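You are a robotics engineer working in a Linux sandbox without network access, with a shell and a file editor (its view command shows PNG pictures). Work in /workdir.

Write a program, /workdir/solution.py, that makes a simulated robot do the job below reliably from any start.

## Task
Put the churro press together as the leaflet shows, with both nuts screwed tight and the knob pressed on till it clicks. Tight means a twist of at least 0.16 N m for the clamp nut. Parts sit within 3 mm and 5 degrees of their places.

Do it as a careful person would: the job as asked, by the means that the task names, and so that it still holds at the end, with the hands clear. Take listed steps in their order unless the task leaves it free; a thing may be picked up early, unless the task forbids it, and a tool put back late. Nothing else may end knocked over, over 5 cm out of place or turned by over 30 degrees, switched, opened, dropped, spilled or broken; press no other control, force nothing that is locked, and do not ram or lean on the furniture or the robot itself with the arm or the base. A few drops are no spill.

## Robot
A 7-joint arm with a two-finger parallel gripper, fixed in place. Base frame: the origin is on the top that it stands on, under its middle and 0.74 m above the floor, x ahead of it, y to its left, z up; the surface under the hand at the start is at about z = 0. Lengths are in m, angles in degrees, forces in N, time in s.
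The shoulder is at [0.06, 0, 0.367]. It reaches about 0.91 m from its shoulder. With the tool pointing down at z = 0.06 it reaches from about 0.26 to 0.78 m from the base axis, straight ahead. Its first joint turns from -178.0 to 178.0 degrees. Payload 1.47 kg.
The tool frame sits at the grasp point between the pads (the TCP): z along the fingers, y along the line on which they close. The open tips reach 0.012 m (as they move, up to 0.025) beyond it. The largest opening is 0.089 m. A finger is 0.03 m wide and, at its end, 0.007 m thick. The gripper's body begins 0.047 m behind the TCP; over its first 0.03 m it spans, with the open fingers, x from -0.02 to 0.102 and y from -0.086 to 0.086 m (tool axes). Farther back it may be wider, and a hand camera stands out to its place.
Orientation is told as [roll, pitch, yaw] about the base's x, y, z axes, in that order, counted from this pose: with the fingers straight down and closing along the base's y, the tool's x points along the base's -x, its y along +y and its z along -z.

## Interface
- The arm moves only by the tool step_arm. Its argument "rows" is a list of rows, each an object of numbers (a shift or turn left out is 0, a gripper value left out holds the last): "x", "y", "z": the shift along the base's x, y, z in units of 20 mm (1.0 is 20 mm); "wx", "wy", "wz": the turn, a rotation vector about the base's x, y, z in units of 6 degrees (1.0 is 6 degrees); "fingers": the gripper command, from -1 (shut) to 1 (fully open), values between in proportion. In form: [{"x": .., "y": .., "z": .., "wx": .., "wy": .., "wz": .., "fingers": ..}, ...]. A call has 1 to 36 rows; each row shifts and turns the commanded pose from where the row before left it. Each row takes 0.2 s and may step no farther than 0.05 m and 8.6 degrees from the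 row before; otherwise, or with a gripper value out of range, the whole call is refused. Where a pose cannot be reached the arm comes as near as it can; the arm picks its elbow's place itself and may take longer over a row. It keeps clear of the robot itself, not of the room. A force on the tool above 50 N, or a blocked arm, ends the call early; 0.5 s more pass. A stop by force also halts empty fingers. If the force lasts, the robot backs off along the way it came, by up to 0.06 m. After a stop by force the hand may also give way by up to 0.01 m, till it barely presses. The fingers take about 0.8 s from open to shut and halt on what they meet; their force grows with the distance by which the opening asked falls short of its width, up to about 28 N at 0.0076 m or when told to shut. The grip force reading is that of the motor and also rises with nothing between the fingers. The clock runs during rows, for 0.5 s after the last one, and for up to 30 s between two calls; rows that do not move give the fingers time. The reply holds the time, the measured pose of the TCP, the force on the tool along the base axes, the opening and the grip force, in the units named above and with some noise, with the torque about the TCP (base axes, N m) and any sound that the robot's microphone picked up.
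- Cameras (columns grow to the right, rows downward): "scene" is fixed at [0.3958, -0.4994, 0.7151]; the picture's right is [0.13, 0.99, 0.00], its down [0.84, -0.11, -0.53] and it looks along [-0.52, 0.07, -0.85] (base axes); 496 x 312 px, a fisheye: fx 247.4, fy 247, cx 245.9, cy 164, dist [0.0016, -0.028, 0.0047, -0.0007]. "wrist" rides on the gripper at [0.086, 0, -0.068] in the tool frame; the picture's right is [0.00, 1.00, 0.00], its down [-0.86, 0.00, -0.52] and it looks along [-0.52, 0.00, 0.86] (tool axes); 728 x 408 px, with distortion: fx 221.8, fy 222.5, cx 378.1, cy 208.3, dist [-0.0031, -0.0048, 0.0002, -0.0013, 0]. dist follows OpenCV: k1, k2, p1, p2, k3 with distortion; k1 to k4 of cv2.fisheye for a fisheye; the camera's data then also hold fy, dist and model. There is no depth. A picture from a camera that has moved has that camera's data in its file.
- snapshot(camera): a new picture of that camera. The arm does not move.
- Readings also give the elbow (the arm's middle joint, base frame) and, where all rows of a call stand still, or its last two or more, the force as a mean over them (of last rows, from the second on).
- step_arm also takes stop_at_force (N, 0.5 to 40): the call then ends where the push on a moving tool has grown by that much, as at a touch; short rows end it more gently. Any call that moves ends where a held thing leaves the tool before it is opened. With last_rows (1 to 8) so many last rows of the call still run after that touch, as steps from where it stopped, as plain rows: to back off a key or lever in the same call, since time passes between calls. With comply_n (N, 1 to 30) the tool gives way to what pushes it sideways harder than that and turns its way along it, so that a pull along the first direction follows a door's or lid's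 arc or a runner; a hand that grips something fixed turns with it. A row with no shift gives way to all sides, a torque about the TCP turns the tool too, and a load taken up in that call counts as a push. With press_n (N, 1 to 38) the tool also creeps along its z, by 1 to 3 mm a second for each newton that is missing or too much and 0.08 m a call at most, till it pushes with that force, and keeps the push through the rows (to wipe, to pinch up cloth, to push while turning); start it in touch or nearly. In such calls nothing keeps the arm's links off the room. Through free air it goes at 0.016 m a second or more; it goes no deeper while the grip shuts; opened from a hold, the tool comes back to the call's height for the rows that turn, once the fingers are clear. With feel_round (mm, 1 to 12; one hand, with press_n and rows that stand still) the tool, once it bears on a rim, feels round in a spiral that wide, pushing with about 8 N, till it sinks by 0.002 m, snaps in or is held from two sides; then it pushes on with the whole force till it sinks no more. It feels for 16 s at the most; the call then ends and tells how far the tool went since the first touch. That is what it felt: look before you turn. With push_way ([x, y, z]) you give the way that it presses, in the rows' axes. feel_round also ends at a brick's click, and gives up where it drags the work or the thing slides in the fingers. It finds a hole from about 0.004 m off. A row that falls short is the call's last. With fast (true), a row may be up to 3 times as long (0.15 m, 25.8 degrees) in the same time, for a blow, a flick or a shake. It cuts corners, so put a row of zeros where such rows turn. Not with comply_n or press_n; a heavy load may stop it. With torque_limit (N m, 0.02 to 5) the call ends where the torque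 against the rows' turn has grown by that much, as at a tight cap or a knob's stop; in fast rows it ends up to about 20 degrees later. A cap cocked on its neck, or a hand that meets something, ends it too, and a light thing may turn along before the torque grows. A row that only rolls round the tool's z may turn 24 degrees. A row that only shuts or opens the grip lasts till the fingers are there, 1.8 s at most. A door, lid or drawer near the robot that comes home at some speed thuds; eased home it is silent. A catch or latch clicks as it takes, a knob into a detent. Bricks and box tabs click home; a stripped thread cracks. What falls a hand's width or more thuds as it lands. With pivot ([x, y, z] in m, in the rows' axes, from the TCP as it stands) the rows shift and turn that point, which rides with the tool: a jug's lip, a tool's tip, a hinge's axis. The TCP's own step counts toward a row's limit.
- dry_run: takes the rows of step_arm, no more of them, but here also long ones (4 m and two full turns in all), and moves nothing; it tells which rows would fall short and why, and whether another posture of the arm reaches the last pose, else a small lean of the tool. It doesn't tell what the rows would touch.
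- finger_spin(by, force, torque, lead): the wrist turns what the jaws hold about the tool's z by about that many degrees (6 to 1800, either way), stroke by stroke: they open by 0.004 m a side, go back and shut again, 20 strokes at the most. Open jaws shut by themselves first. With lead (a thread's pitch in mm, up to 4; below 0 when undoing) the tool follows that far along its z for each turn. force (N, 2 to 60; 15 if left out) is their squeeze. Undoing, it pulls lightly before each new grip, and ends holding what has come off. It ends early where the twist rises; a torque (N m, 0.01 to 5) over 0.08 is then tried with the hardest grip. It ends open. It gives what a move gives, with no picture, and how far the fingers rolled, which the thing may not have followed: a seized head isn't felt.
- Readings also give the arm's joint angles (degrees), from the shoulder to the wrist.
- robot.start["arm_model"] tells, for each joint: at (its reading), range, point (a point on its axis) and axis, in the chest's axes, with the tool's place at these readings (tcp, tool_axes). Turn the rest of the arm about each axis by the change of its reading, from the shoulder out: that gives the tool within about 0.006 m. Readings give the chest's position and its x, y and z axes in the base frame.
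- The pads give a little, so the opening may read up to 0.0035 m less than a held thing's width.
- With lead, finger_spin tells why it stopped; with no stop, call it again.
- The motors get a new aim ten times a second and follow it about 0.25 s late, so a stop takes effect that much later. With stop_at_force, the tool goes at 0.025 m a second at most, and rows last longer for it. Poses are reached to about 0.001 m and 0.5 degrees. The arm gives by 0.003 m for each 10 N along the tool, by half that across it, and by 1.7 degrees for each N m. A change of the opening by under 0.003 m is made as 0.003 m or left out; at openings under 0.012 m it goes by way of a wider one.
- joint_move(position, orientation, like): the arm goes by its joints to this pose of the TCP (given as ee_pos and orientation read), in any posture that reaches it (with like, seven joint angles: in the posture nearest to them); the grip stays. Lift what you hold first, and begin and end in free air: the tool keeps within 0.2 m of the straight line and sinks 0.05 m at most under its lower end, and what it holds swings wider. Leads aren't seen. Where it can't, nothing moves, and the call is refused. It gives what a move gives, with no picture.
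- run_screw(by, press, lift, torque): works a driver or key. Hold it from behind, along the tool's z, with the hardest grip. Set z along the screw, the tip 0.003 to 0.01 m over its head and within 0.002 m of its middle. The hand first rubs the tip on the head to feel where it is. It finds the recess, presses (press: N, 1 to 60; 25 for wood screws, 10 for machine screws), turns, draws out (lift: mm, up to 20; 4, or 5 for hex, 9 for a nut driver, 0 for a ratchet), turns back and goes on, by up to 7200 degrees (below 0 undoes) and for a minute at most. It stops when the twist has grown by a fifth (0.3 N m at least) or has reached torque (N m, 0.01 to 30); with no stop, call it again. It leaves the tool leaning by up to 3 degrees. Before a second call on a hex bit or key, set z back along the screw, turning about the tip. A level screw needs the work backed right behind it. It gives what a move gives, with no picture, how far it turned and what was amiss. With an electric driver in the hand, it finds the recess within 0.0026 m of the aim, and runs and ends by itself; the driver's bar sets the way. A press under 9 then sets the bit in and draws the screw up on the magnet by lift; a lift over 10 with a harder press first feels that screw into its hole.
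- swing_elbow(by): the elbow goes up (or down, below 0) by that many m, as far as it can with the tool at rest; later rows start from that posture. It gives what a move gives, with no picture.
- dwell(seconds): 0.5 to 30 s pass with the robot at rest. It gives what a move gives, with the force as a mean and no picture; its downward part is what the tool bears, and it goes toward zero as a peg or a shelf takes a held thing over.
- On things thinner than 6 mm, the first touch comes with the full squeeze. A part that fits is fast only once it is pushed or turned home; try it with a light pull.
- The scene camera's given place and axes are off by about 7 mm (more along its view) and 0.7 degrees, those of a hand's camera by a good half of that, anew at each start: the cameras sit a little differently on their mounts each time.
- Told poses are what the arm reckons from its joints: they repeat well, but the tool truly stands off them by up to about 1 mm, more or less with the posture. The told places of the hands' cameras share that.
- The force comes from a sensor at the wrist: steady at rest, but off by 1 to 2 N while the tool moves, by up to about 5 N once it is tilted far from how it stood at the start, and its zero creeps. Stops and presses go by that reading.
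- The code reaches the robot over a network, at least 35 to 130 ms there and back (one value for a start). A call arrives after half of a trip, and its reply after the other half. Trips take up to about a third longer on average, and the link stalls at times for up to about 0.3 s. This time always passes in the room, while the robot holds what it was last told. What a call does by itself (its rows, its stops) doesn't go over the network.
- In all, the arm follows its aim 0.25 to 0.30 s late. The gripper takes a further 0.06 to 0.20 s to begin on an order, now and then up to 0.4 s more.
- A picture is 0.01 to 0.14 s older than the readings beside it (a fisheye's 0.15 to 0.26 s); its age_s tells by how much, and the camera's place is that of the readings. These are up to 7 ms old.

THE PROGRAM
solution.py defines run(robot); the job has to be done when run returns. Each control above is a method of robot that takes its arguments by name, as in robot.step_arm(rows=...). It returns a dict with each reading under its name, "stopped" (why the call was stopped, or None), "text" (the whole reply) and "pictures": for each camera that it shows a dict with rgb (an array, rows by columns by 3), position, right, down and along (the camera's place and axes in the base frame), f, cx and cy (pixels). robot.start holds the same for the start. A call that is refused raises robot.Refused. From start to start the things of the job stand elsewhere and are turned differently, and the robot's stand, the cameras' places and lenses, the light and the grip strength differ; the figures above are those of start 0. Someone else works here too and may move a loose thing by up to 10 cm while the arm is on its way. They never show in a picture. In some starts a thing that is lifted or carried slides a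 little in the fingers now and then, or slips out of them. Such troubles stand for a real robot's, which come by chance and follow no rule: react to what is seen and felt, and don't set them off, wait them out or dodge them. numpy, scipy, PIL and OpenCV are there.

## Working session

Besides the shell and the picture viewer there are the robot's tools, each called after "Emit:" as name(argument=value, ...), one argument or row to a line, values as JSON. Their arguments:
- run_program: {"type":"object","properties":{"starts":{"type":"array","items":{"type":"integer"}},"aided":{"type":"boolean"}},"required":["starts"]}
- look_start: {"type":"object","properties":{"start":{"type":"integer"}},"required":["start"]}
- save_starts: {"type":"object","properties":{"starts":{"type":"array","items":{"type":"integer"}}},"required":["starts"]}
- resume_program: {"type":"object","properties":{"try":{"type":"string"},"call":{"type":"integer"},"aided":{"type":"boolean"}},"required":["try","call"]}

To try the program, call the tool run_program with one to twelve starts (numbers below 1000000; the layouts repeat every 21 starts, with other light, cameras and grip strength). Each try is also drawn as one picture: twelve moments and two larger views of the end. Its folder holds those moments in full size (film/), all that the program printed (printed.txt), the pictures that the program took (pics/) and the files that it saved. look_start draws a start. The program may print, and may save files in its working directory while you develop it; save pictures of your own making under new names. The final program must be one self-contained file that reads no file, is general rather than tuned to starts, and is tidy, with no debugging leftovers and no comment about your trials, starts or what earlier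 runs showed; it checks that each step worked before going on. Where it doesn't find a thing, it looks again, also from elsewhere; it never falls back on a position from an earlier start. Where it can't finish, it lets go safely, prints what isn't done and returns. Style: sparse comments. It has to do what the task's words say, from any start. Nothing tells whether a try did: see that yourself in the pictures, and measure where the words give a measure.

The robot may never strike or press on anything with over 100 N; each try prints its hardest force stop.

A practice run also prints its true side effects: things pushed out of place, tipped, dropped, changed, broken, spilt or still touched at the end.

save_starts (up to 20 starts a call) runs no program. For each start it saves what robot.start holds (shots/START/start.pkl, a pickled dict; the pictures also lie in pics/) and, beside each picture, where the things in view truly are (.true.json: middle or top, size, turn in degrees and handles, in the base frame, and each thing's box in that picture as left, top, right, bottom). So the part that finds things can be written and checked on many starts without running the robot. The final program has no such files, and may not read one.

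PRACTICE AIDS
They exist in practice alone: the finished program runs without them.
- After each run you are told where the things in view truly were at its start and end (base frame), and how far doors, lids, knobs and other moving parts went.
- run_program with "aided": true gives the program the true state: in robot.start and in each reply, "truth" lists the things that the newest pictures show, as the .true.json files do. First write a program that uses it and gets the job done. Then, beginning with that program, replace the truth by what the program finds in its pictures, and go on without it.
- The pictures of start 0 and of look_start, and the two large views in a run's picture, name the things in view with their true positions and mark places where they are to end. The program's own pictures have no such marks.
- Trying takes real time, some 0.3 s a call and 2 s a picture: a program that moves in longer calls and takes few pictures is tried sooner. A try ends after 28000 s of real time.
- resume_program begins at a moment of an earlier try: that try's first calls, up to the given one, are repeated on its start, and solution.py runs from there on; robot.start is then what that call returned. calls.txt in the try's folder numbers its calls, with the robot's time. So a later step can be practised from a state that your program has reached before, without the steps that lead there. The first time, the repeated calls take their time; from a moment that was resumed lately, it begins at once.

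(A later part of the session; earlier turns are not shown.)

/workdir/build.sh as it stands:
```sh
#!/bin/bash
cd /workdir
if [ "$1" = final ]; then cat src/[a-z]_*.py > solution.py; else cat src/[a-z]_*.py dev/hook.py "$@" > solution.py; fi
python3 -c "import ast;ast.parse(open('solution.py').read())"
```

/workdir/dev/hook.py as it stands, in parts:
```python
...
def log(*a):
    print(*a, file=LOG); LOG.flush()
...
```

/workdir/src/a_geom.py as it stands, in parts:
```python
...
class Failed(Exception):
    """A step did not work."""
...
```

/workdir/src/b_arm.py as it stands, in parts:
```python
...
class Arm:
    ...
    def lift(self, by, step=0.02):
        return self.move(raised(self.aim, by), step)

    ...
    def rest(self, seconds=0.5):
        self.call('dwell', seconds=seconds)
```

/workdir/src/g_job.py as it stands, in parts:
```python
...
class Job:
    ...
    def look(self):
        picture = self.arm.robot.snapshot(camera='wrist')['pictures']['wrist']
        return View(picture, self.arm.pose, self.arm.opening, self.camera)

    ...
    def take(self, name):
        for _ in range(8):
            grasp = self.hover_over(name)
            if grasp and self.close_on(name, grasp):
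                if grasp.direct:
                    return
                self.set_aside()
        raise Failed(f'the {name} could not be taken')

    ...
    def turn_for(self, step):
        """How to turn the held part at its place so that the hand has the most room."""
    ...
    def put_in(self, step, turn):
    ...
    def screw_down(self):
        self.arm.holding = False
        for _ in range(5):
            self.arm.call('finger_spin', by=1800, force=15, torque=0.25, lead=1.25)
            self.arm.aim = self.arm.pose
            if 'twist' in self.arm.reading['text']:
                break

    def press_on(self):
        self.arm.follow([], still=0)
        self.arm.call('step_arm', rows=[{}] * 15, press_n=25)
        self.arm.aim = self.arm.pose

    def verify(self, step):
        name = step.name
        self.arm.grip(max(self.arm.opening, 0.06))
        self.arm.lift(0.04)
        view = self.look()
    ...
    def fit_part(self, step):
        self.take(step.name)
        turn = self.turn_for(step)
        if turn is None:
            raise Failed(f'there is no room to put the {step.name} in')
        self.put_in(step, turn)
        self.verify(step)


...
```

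Emit:
run_program(
  starts=[9,15],
  aided=true,
)

```text
start 9: the program ran to its end; ended at 917 s after 418 calls; force stops 0; side effects: none; picture: runs/021_start9/film.png
truly, at the start (base frame, m): press stand middle [0.51, -0.132, 0.122], turned -48.0 degrees; drip pan middle [0.362, -0.018, 0.009], turned -35.0 degrees; bridge plate middle [0.24, -0.079, 0.006], turned -66.0 degrees; nozzle holder middle [0.191, 0.185, 0.022], turned 144.0 degrees; star nozzle middle [0.594, -0.03, 0.019], turned 74.0 degrees; seal ring middle [0.393, 0.117, 0.004], turned -43.0 degrees; dough barrel middle [0.454, -0.336, 0.055], turned -157.0 degrees; dough plunger middle [0.839, -0.271, 0.076], turned -11.0 degrees; guide bar middle [0.639, -0.461, 0.007], turned -116.0 degrees; stop collar middle [0.633, -0.279, 0.006], turned 22.0 degrees; clamp nut middle [0.415, 0.224, 0.008], turned 118.0 degrees; clamp nut middle [0.762, -0.329, 0.008], turned -53.0 degrees; palm knob middle [0.716, -0.092, 0.017], turned -111.0 degrees; nozzle rest middle [0.47, 0.103, 0.016], turned 135.0 degrees; churro press leaflet middle [0.612, 0.234, 0.133], turned -45.0 degrees
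truly, at the end (base frame, m): press stand middle [0.51, -0.132, 0.122], turned -48.0 degrees; drip pan middle [0.51, -0.133, 0.024], turned 132.0 degrees; bridge plate middle [0.511, -0.131, 0.081], turned -48.0 degrees; nozzle holder middle [0.512, -0.132, 0.095], turned 111.0 degrees; dough barrel middle [0.512, -0.132, 0.163], turned -130.0 degrees; guide bar middle [0.511, -0.131, 0.225], turned -48.0 degrees; stop collar middle [0.512, -0.131, 0.238], turned 26.0 degrees; clamp nut middle [0.458, -0.074, 0.24], turned 18.0 degrees; clamp nut middle [0.562, -0.19, 0.24], turned 179.0 degrees; palm knob middle [0.511, -0.131, 0.265], turned -114.0 degrees

start 15: the program ran to its end; ended at 907 s after 367 calls; force stops 0; side effects: none; picture: runs/021_start15/film.png
truly, at the start (base frame, m): press stand middle [0.222, -0.116, 0.122], turned -105.0 degrees; drip pan middle [0.269, 0.072, 0.009], turned -90.0 degrees; bridge plate middle [0.166, 0.156, 0.006], turned -98.0 degrees; nozzle holder middle [0.388, 0.171, 0.022], turned 1.0 degrees; star nozzle middle [0.439, -0.191, 0.019], turned -157.0 degrees; seal ring middle [0.344, 0.334, 0.004], turned -100.0 degrees; dough barrel middle [0.431, -0.322, 0.055], turned -157.0 degrees; dough plunger middle [0.235, -0.571, 0.076], turned 127.0 degrees; guide bar middle [0.162, -0.357, 0.007], turned -105.0 degrees; stop collar middle [0.355, -0.45, 0.006], turned -6.0 degrees; clamp nut middle [0.273, 0.295, 0.008], turned -117.0 degrees; clamp nut middle [0.096, -0.227, 0.008], turned -171.0 degrees; palm knob middle [0.298, -0.322, 0.017], turned 136.0 degrees; churro press leaflet middle [0.542, 0.09, 0.133], turned -90.0 degrees; nozzle rest middle [0.355, 0.09, 0.016], turned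 90.0 degrees
truly, at the end (base frame, m): press stand middle [0.222, -0.116, 0.122], turned -105.0 degrees; drip pan middle [0.221, -0.115, 0.024], turned -104.0 degrees; bridge plate middle [0.222, -0.116, 0.081], turned 75.0 degrees; nozzle holder middle [0.221, -0.116, 0.095], turned -108.0 degrees; dough barrel middle [0.221, -0.115, 0.163], turned -152.0 degrees; dough plunger middle [0.222, -0.116, 0.184], turned 165.0 degrees; guide bar middle [0.221, -0.116, 0.225], turned -105.0 degrees; stop collar middle [0.222, -0.116, 0.238], turned 19.0 degrees; clamp nut middle [0.241, -0.041, 0.24], turned 124.0 degrees; clamp nut middle [0.202, -0.192, 0.24], turned -145.0 degrees; palm knob middle [0.222, -0.116, 0.265], turned 162.0 degrees
```

```bash
cd /workdir; ./L 021_start9 'put_in bar' 300 520 | grep -v -E 'picture|dry|joint' | awk '/> put_in/{p=1} /> fit_part/{p=0} p' | grep -v -E '^> (check|lower)' | cut -c1-520 | awk '{ if ($0 ~ /finge|step_ 15/) print; else print substr($0,1,150)}' | head -100
```

```text
> put_in barrel 4.451
   #168 step_ 11 t 265.0 [0.5113, -0.1309, 0.2806] [0.1, 0.0, 162.0] F [-0.1, 0.4, -1.5] M [-0.07, -0.03, 0.01] op 0.0507 27.6 
   #169 step_ 2 t 266.1 [0.5113, -0.1306, 0.2499] [0.1, 0.0, 162.0] F [-0.4, 0.3, -1.5] M [-0.05, -0.07, 0.0] op 0.0507 27.9 
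< check_held False <-0.2 0.5 106.8 h-45.1 t0.1>
   #171 step_ 4 t 267.6 [0.5115, -0.131, 0.2369] [0.1, 0.0, 162.0] F [-0.3, 0.1, -1.2] M [-0.01, -0.05, 0.01] op 0.0507 28.2 
   #172 step_ 19 2.5 t 272.1 [0.5122, -0.1311, 0.2147] [0.1, 0.0, 162.0] F [-0.4, 0.2, 0.5] M [-0.01, -0.02, 0.01] op 0.0507 27.7 ["stop 19: FORCE"]
< lower False <511.8 -131.7 107.9 h27.1 t0.1>
< check_held False <-0.2 0.5 106.8 h-45.1 t0.1>
   #174 step_ 1 t 273.1 [0.5119, -0.131, 0.215] [0.1, 0.0, 162.0] F [-0.3, 0.4, -1.1] M [-0.05, -0.05, 0.01] op 0.0507 27.0 
   #175 step_ 1 t 274.1 [0.5121, -0.131, 0.2152] [0.1, 0.0, 162.0] F [-0.3, 0.4, 0.1] M [-0.05, -0.04, 0.0] op 0.0633 0.0 
   #176 step_ 3 t 275.4 [0.512, -0.131, 0.236] [0.1, 0.1, 162.0] F [-0.1, 0.3, -0.2] M [-0.05, -0.02, 0.01] op 0.0633 0.2 
< put_in None
> verify barrel
   #177 step_ 1 t 276.2 [0.5118, -0.1309, 0.2356] [0.1, 0.0, 162.0] F [-0.1, 0.3, -0.2] M [-0.04, -0.03, 0.01] op 0.0633 0.0 
   #178 step_ 2 t 277.2 [0.5117, -0.1304, 0.275] [-0.1, 0.0, 162.0] F [0.0, 0.6, -0.3] M [-0.08, -0.02, 0.01] op 0.0633 0.1 
< verify (<512.4 -132.1 109.0 h27.1 t0.0> 0.9038)
< fit_part None
> put_in plunger 4.189
   #211 step_ 13 t 320.7 [0.5117, -0.1317, 0.43] [0.1, -0.1, 162.3] F [-0.3, 0.3, -0.5] M [-0.04, -0.04, 0.01] op 0.0099 28.2 
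   #212 step_ 2 t 321.7 [0.5119, -0.1321, 0.3953] [0.1, -0.1, 162.2] F [0.0, 0.3, -0.7] M [-0.05, -0.01, 0.01] op 0.0099 28.0 
< check_held False <0.0 0.2 151.6 h-30.1 t0.0>
   #214 step_ 4 t 323.3 [0.5123, -0.1322, 0.3827] [0.1, -0.1, 162.2] F [-0.1, 0.3, -0.4] M [-0.05, -0.02, 0.02] op 0.0099 28.1 
   #215 step_ 36 2.5 t 331.1 [0.5126, -0.1313, 0.2668] [0.1, 0.0, 161.7] F [-0.1, 0.4, -0.4] M [-0.06, -0.01, 0.01] op 0.0099 28.3 
   #216 step_ 8 2.5 t 333.3 [0.5129, -0.1312, 0.2593] [0.1, 0.0, 161.7] F [-0.3, 0.5, 0.4] M [-0.07, 0.0, 0.01] op 0.0099 27.9 ["stop 8: FORCE"]
< lower False <512.8 -131.7 107.7 h11.8 t0.1>
< check_held False <0.0 0.2 151.6 h-30.1 t0.0>
   #218 step_ 1 t 334.3 [0.5128, -0.1311, 0.2601] [0.1, 0.0, 161.7] F [-0.2, 0.5, -0.8] M [-0.08, -0.03, 0.01] op 0.0099 28.0 
   #219 step_ 1 t 335.3 [0.513, -0.1309, 0.26] [0.0, 0.1, 161.8] F [-0.2, 0.3, -0.1] M [-0.05, -0.03, 0.01] op 0.0207 0.1 
   #220 step_ 3 t 336.6 [0.5125, -0.1315, 0.2799] [0.0, 0.1, 161.8] F [0.0, 0.0, -0.1] M [0.0, 0.0, 0.01] op 0.0207 0.1 
< put_in None
> verify plunger
   #221 step_ 1 t 338.0 [0.5124, -0.1315, 0.2797] [0.0, 0.1, 161.8] F [0.0, 0.0, -0.1] M [0.0, 0.0, 0.0] op 0.0597 0.0 
   #222 step_ 2 t 339.0 [0.5121, -0.1316, 0.3197] [0.0, 0.1, 161.8] F [-0.2, 0.1, -0.1] M [-0.02, -0.04, 0.01] op 0.0597 0.0 
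< verify (<512.6 -131.4 109.0 h12.1 t0.0> 0.875)
< fit_part None
> put_in bar 0
   #254 step_ 14 t 381.6 [0.5291, -0.2016, 0.329] [0.3, 0.1, 110.8] F [-0.3, 0.4, -2.1] M [-0.07, -0.06, 0.01] op 0.036 27.8 
   #255 step_ 4 t 383.0 [0.513, -0.1312, 0.3289] [0.2, 0.1, 132.1] F [-0.2, 0.0, -2.6] M [-0.01, -0.03, 0.01] op 0.036 27.7 
   #256 step_ 2 t 384.1 [0.5131, -0.1312, 0.3117] [0.2, 0.1, 132.1] F [-0.4, 0.5, -2.5] M [-0.08, -0.07, 0.0] op 0.036 28.0 
< check_held False <0.3 0.5 26.2 h-179.9 t0.1>
   #258 step_ 4 t 385.6 [0.513, -0.1312, 0.298] [0.2, 0.0, 132.0] F [-0.3, 0.3, -2.5] M [-0.05, -0.05, 0.01] op 0.036 27.9 
   #259 step_ 19 2.5 t 390.1 [0.5127, -0.1304, 0.2756] [0.2, 0.0, 132.1] F [-0.1, 0.5, -2.2] M [-0.08, -0.03, 0.01] op 0.036 27.7 
< lower True <512.5 -131.0 249.4 h132.0 t0.1>
< check_held False <0.3 0.5 26.2 h-179.9 t0.1>
   #261 step_ 21 2.5 t 395.2 [0.5101, -0.1307, 0.2442] [0.2, 0.0, 132.0] F [-0.2, 0.4, -2.0] M [-0.07, -0.03, 0.01] op 0.036 27.9 ["stop 21: FORCE"]
< lower False <509.8 -131.3 218.0 h131.9 t0.1>
< check_held False <0.3 0.5 26.2 h-179.9 t0.1>
   #263 step_ 1 t 396.1 [0.5103, -0.1307, 0.2443] [0.2, 0.1, 132.1] F [-0.2, 0.4, -2.3] M [-0.07, -0.05, 0.01] op 0.036 28.1 
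   #264 step_ 1 t 397.2 [0.5105, -0.1308, 0.2445] [0.2, 0.1, 132.6] F [-0.1, 0.4, 0.1] M [-0.06, -0.02, 0.01] op 0.0477 0.1 
   #265 step_ 3 t 398.4 [0.51, -0.1304, 0.2645] [0.2, 0.1, 132.6] F [-0.3, 0.3, 0.1] M [-0.06, -0.05, 0.01] op 0.0477 0.1 
< put_in None
> verify bar
   #266 step_ 1 t 399.7 [0.51, -0.1304, 0.2647] [0.2, 0.1, 132.6] F [-0.2, 0.2, 0.2] M [-0.04, -0.04, 0.01] op 0.0597 0.1 
   #267 step_ 2 t 400.7 [0.5095, -0.1302, 0.3048] [0.2, 0.1, 132.6] F [0.0, 0.5, 0.0] M [-0.08, -0.01, 0.01] op 0.0597 0.1 
< verify (<509.9 -131.1 219.0 h132.2 t0.0> 0.7473)
< fit_part None
> put_in first nut 4.102
   #302 step_ 12 t 447.7 [0.5623, -0.1891, 0.3304] [0.1, 0.1, 157.2] F [-0.3, 0.4, -0.4] M [-0.06, -0.05, 0.01] op 0.0321 27.7 
   #303 step_ 2 t 448.7 [0.5623, -0.1893, 0.2991] [0.1, 0.1, 157.2] F [-0.5, 0.5, -0.2] M [-0.07, -0.08, 0.0] op 0.0321 28.1 
< check_held False <-0.7 0.3 28.2 h-29.9 t0.1>
   #305 step_ 4 t 450.3 [0.5624, -0.1892, 0.2856] [0.1, 0.0, 157.2] F [-0.2, 0.3, 0.0] M [-0.05, -0.04, 0.01] op 0.0321 28.2 
   #306 step_ 17 2.5 t 453.1 [0.5628, -0.1894, 0.2721] [0.1, 0.0, 157.2] F [-1.2, 0.7, 0.6] M [-0.06, -0.07, 0.01] op 0.0321 28.2 ["stop 11: FORCE"]
< lower False <562.0 -189.4 243.9 h7.1 t0.1>
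> screw_down
   #307 finge 1800 15 0.25 1.25 t 517.4 [0.5629, -0.1896, 0.2704] [0.7, 0.3, -3.3] F [-0.6, 0.5, -0.1] M [-0.07, -0.09, 0.01] op 0.048 0.1 ['fingers rolled: 1060.0', 'strokes: 7']
   #308 finge 1800 15 0.25 1.25 t 581.2 [0.5621, -0.1893, 0.2667] [0.1, 0.2, -3.2] F [-0.2, 0.5, 0.0] M [-0.08, -0.03, 0.01] op 0.048 0.0 ['fingers rolled: 900.0', 'strokes: 6']
   #309 finge 1800 15 0.25 1.25 t 617.6 [0.562, -0.1902, 0.2659] [-0.1, 0.1, 57.9] F [-0.1, 0.5, -0.1] M [-0.08, -0.03, 0.01] op 0.048 0.1 ['fingers rolled: 309.0', 'strokes: 4', 'stopped: the twist at the wrist rose to the torque asked for']
< screw_down None
   #310 step_ 1 t 618.4 [0.562, -0.1902, 0.2659] [-0.1, 0.1, 57.9] F [-0.1, 0.5, -0.2] M [-0.07, -0.03, 0.01] op 0.048 0.1 
   #311 step_ 1 t 619.4 [0.5619, -0.1902, 0.2671] [-0.1, 0.1, 57.9] F [-0.1, 0.5, 0.0] M [-0.07, -0.02, 0.01] op 0.0432 0.0 
   #312 step_ 3 t 620.7 [0.5614, -0.1898, 0.2867] [-0.1, 0.1, 57.9] F [-0.4, 0.7, -0.1] M [-0.11, -0.07, 0.01] op 0.0432 0.0 
< put_in None
> verify first nut
   #313 step_ 1 t 621.9 [0.5614, -0.1898, 0.2866] [-0.1, 0.1, 57.9] F [-0.3, 0.6, -0.1] M [-0.1, -0.06, 0.0] op 0.06 0.2 
   #314 step_ 2 t 623.0 [0.5622, -0.1904, 0.3268] [-0.2, 0.1, 57.9] F [-0.2, 0.6, -0.1] M [-0.09, -0.04, 0.0] op 0.06 0.1 
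< verify (<562.4 -189.9 233.0 h7.1 t0.0> 0.5)
< fit_part None
> put_in second nut 2.269
   #337 step_ 14 t 654.9 [0.4465, 0.1011, 0.3299] [0.0, -0.1, -143.0] F [-0.3, 0.7, -0.2] M [-0.13, -0.06, 0.0] op 0.03 28.2 
   #339 step_ 7 t 658.1 [0.4584, -0.0742, 0.3295] [-0.1, 0.0, 171.8] F [-0.2, 0.6, 0.0] M [-0.1, -0.04, 0.0] op 0.03 28.2 
   #340 step_ 2 t 659.2 [0.458, -0.0734, 0.2978] [-0.1, 0.0, 171.9] F [-0.4, 0.8, 0.1] M [-0.12, -0.06, 0.01] op 0.03 27.9 
< check_held False <-1.0 0.1 27.7 h89.7 t0.0>
   #342 step_ 4 t 660.7 [0.4578, -0.0737, 0.2841] [-0.1, 0.0, 171.9] F [-0.3, 0.5, 0.2] M [-0.06, -0.04, 0.0] op 0.03 27.7 
   #343 step_ 17 2.5 t 664.0 [0.4584, -0.0737, 0.2683] [-0.2, 0.1, 172.0] F [-0.2, 0.8, 0.4] M [-0.09, -0.03, 0.02] op 0.0297 27.1 ["stop 14: FORCE"]
< lower False <457.5 -73.6 240.6 h-97.7 t0.2>
> screw_down
   #344 finge 1800 15 0.25 1.25 t 728.1 [0.4576, -0.0739, 0.2652] [0.7, 0.2, 11.7] F [-0.3, 0.6, 0.0] M [-0.08, -0.07, 0.0] op 0.0447 0.1 ['fingers rolled: 1060.0', 'strokes: 7']
   #345 finge 1800 15 0.25 1.25 t 790.0 [0.4584, -0.0735, 0.2616] [0.2, 0.0, 11.2] F [-0.4, 0.5, 0.1] M [-0.07, -0.07, 0.0] op 0.0447 0.1 ['fingers rolled: 900.0', 'strokes: 6']
   #346 finge 1800 15 0.25 1.25 t 822.6 [0.4577, -0.0734, 0.2609] [0.2, 0.0, 176.7] F [-0.7, 0.6, 0.3] M [-0.1, -0.11, 0.01] op 0.0447 0.1 ['fingers rolled: 183.0', 'strokes: 4', 'stopped: the twist at the wrist rose to the torque asked for']
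< screw_down None
   #347 step_ 1 t 823.5 [0.4577, -0.0734, 0.2609] [0.2, 0.0, 176.7] F [-0.6, 0.5, 0.2] M [-0.09, -0.1, 0.01] op 0.0447 0.0 
   #348 step_ 1 t 824.9 [0.4576, -0.0734, 0.262] [0.2, 0.0, 176.7] F [-0.4, 0.5, 0.0] M [-0.08, -0.06, 0.01] op 0.0417 0.1 
   #349 step_ 3 t 826.1 [0.4573, -0.073, 0.2815] [0.2, 0.0, 176.8] F [-0.5, 0.7, -0.3] M [-0.11, -0.09, 0.01] op 0.0417 0.0 
< put_in None
> verify second nut
```

View /workdir/runs/021_start9/film.png

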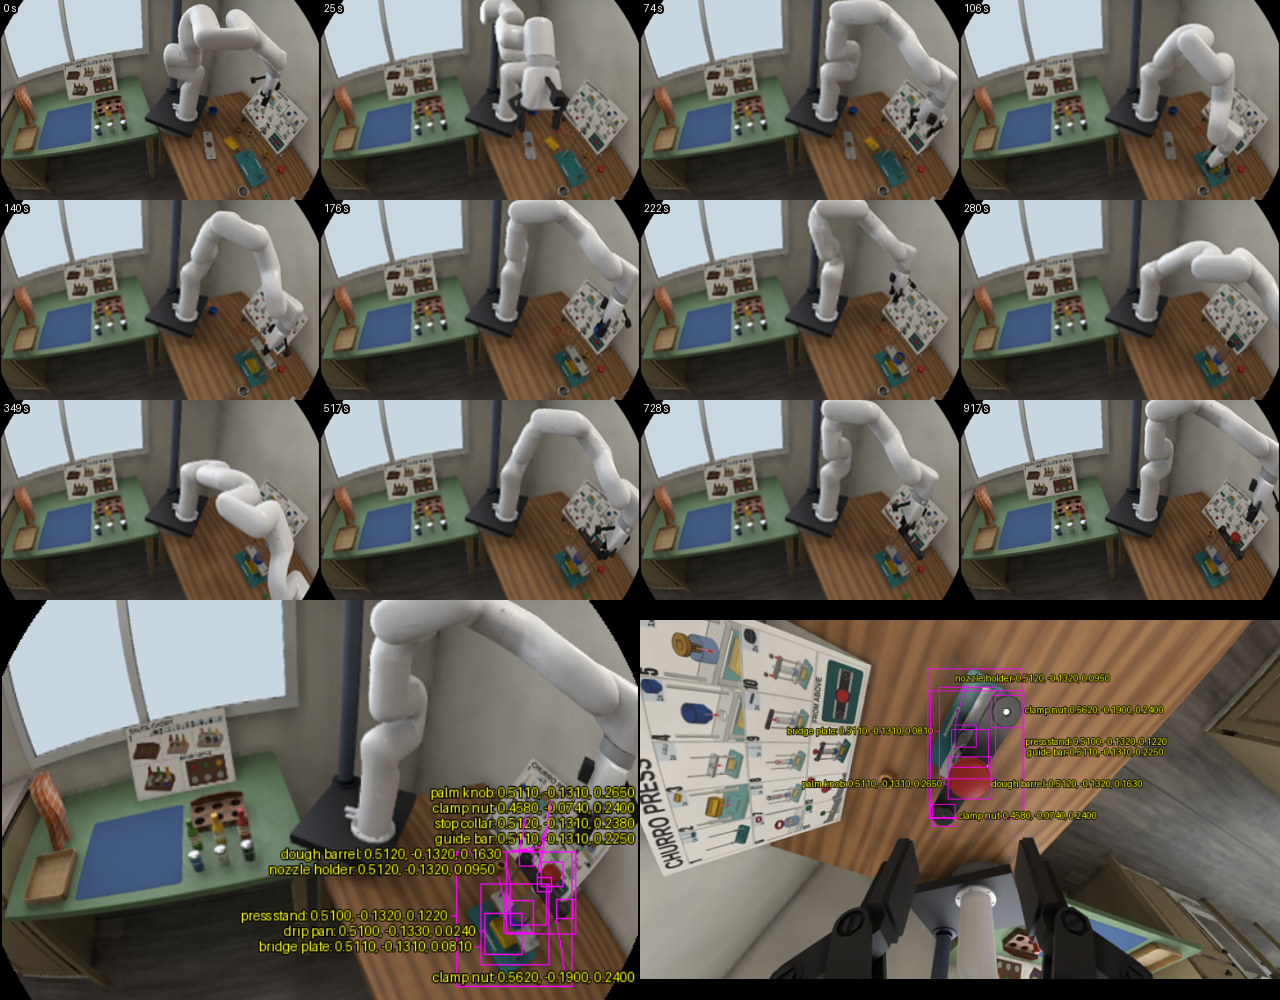

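```bash
cd /workdir; for r in 021_start9 021_start15; do ./L $r 'put_in collar' 300 420 | grep -v -E 'picture|dry|joint' | awk '/> put_in/{p=1} /> fit_part/{p=0} p' | grep -E 'lower|FORCE|step_ 15|verify \(|heard'; done; grep -B3 'finge' runs/021_start15/log.txt | grep -E 'finge|lower' | sed -E 's/ J \[[^]]*\]//' | cut -c1-260; grep -c Slipped runs/021*/log.txt; cat runs/021_start9/printed.txt | tail -3
```

```text
> lower <512.6 -131.4 233.0 h12.1 t0.0> 0.261 0.233
   #387 step_ 24 2.5 t 876.7 [0.5129, -0.1311, 0.258] [0.4, -0.1, 162.4] F [-0.6, 0.7, 0.9] M [-0.08, -0.06, 0.01] op 0.0276 27.7 ["stop 24: FORCE"]
< lower False <512.8 -131.6 232.2 h12.2 t0.4>
< verify (<513.2 -131.7 233.0 h12.1 t0.0> 0.6316)
> lower <512.6 -131.4 245.0 h-2.9 t0.0> 0.261 0.245
   #410 step_ 21 2.5 t 906.5 [0.5122, -0.1311, 0.2864] [-0.2, 1.0, 162.3] F [-1.3, 0.7, 0.9] M [-0.07, -0.06, 0.01] op 0.0477 28.2 ["stop 15: FORCE"]
< lower False <512.3 -131.2 250.4 h-3.0 t0.4>
   #411 step_ 15 25 t 910.1 [0.5132, -0.1315, 0.2847] [-0.2, 1.4, 162.4] F [-14.2, 4.4, 25.2] M [0.0, 0.17, 0.05] op 0.0477 27.6 ['heard: snap']
< verify (<509.1 -130.4 245.0 h-2.9 t0.0> 0.5)
> lower <223.1 -116.1 233.0 h25.5 t0.0> 0.261 0.233
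   #334 step_ 24 2.5 t 867.3 [0.2216, -0.1159, 0.2592] [0.0, 0.3, 145.9] F [-0.1, -0.7, 0.8] M [0.1, -0.01, -0.01] op 0.0281 27.6 ["stop 23: FORCE"]
< lower False <223.0 -116.6 232.0 h25.6 t0.1>
< verify (<222.8 -115.5 233.0 h25.5 t0.0> 0.7719)
> lower <223.1 -116.1 245.0 h25.5 t0.0> 0.261 0.245
   #357 step_ 21 2.5 t 896.6 [0.2225, -0.1152, 0.2868] [0.0, -0.2, 145.2] F [-0.4, -0.2, 1.3] M [0.07, -0.01, -0.01] op 0.0481 27.9 ["stop 15: FORCE"]
< lower False <222.7 -115.6 249.1 h25.5 t0.1>
   #358 step_ 15 25 t 900.3 [0.2239, -0.1167, 0.285] [0.1, 0.4, 145.3] F [-8.8, 2.7, 24.3] M [0.04, 0.17, -0.01] op 0.0481 28.2 ['heard: snap']
< verify (<220.9 -115.4 245.0 h25.5 t0.0> 0.8077)
< lower False <202.2 -191.3 241.3 h65.6 t0.1>
   #280 finge 1800 15 0.25 1.25 t 500.8 [0.2012, -0.1915, 0.2661] [1.1, -0.1, -92.8] F [0.2, 0.2, 0.4] M [-0.03, 0.03, -0.01] op 0.0471 0.0 ['fingers rolled: 759.0', 'strokes: 5']
   #281 finge 1800 15 0.25 1.25 t 572.5 [0.2013, -0.1915, 0.2629] [1.3, 0.1, -86.3] F [-0.4, 0.5, 0.1] M [-0.07, -0.06, -0.01] op 0.0467 0.1 ['fingers rolled: 898.0', 'strokes: 6']
   #282 finge 1800 15 0.25 1.25 t 616.5 [0.2014, -0.1918, 0.2613] [-0.5, 1.0, 148.8] F [-0.2, 0.1, 0.1] M [-0.02, -0.02, -0.01] op 0.0449 0.0 ['fingers rolled: 527.0', 'strokes: 5', 'stopped: the twist at the wrist rose to the torque asked for']
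< lower False <242.2 -40.8 240.1 h-74.3 t0.2>
   #308 finge 1800 15 0.25 1.25 t 710.6 [0.2411, -0.0402, 0.2681] [0.3, 0.6, 85.4] F [0.1, -0.1, 0.1] M [0.01, 0.02, -0.01] op 0.0481 0.0 ['fingers rolled: 801.0', 'strokes: 5']
   #309 finge 1800 15 0.25 1.25 t 788.5 [0.2409, -0.0403, 0.2643] [0.7, -0.4, -95.0] F [0.0, -0.4, 0.3] M [0.05, 0.02, -0.01] op 0.0481 0.1 ['fingers rolled: 901.0', 'strokes: 6']
   #310 finge 1800 15 0.25 1.25 t 831.5 [0.2415, -0.0405, 0.2626] [0.7, 0.6, 148.2] F [-0.2, 0.0, 0.3] M [0.01, -0.02, -0.01] op 0.0481 0.0 ['fingers rolled: 506.0', 'strokes: 5', 'stopped: the twist at the wrist rose to the torque asked for']
runs/021_start15/log.txt:0
runs/021_start9/log.txt:0
```

```bash
cd /workdir; python3 - <<'E'
p='src/g_job.py'; s=open(p).read()
s=s.replace("""        self.take(step.name)
        turn = self.turn_for(step)
        if turn is None:
            raise Failed(f'there is no room to put the {step.name} in')
        self.put_in(step, turn)
        self.verify(step)
""","""        for _ in range(5):
            try:
                self.take(step.name)
                turn = self.turn_for(step)
                if turn is None:
                    raise Failed(f'there is no room to put the {step.name} in')
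                self.put_in(step, turn)
                self.verify(step)
                return
            except Slipped:
                self.arm.rest(1)
                self.look()
                self.arm.lift(max(0.0, 0.3 - self.arm.aim[2, 3]))
                self.look()
""")
s=s.replace("for _ in range(8):\n            grasp","for _ in range(4):\n            grasp")
open(p,'w').write(s)
E
./build.sh
cat > S <<'E'
#!/bin/bash
# S run-glob : troubles per run
for d in /workdir/runs/$1; do echo "== $(basename $d) $(grep -c '> fit_part' $d/log.txt) parts; $(tail -1 $d/printed.txt | cut -c1-150)"
awk '/> fit_part/{p=$3 $4} /left the tool/{print "  LOST",p,$1,$0~/thud/?"thud":"", substr($0,index($0,"["),28)} /< check_held True/{s=s" slid:"p} /< locate None/{s=s" nolocate:"p} /< hover_over None/{s=s" rehover:"p} /< close_on False/{s=s" noclose:"p} /> set_aside/{s=s" aside:"p} /step_ 2 3 3 /{s=s" feel:"p} /> search/{s=s" search:"p} END{print "  "s}' $d/log.txt; done
E
chmod +x S
```

```text
(no output)
```

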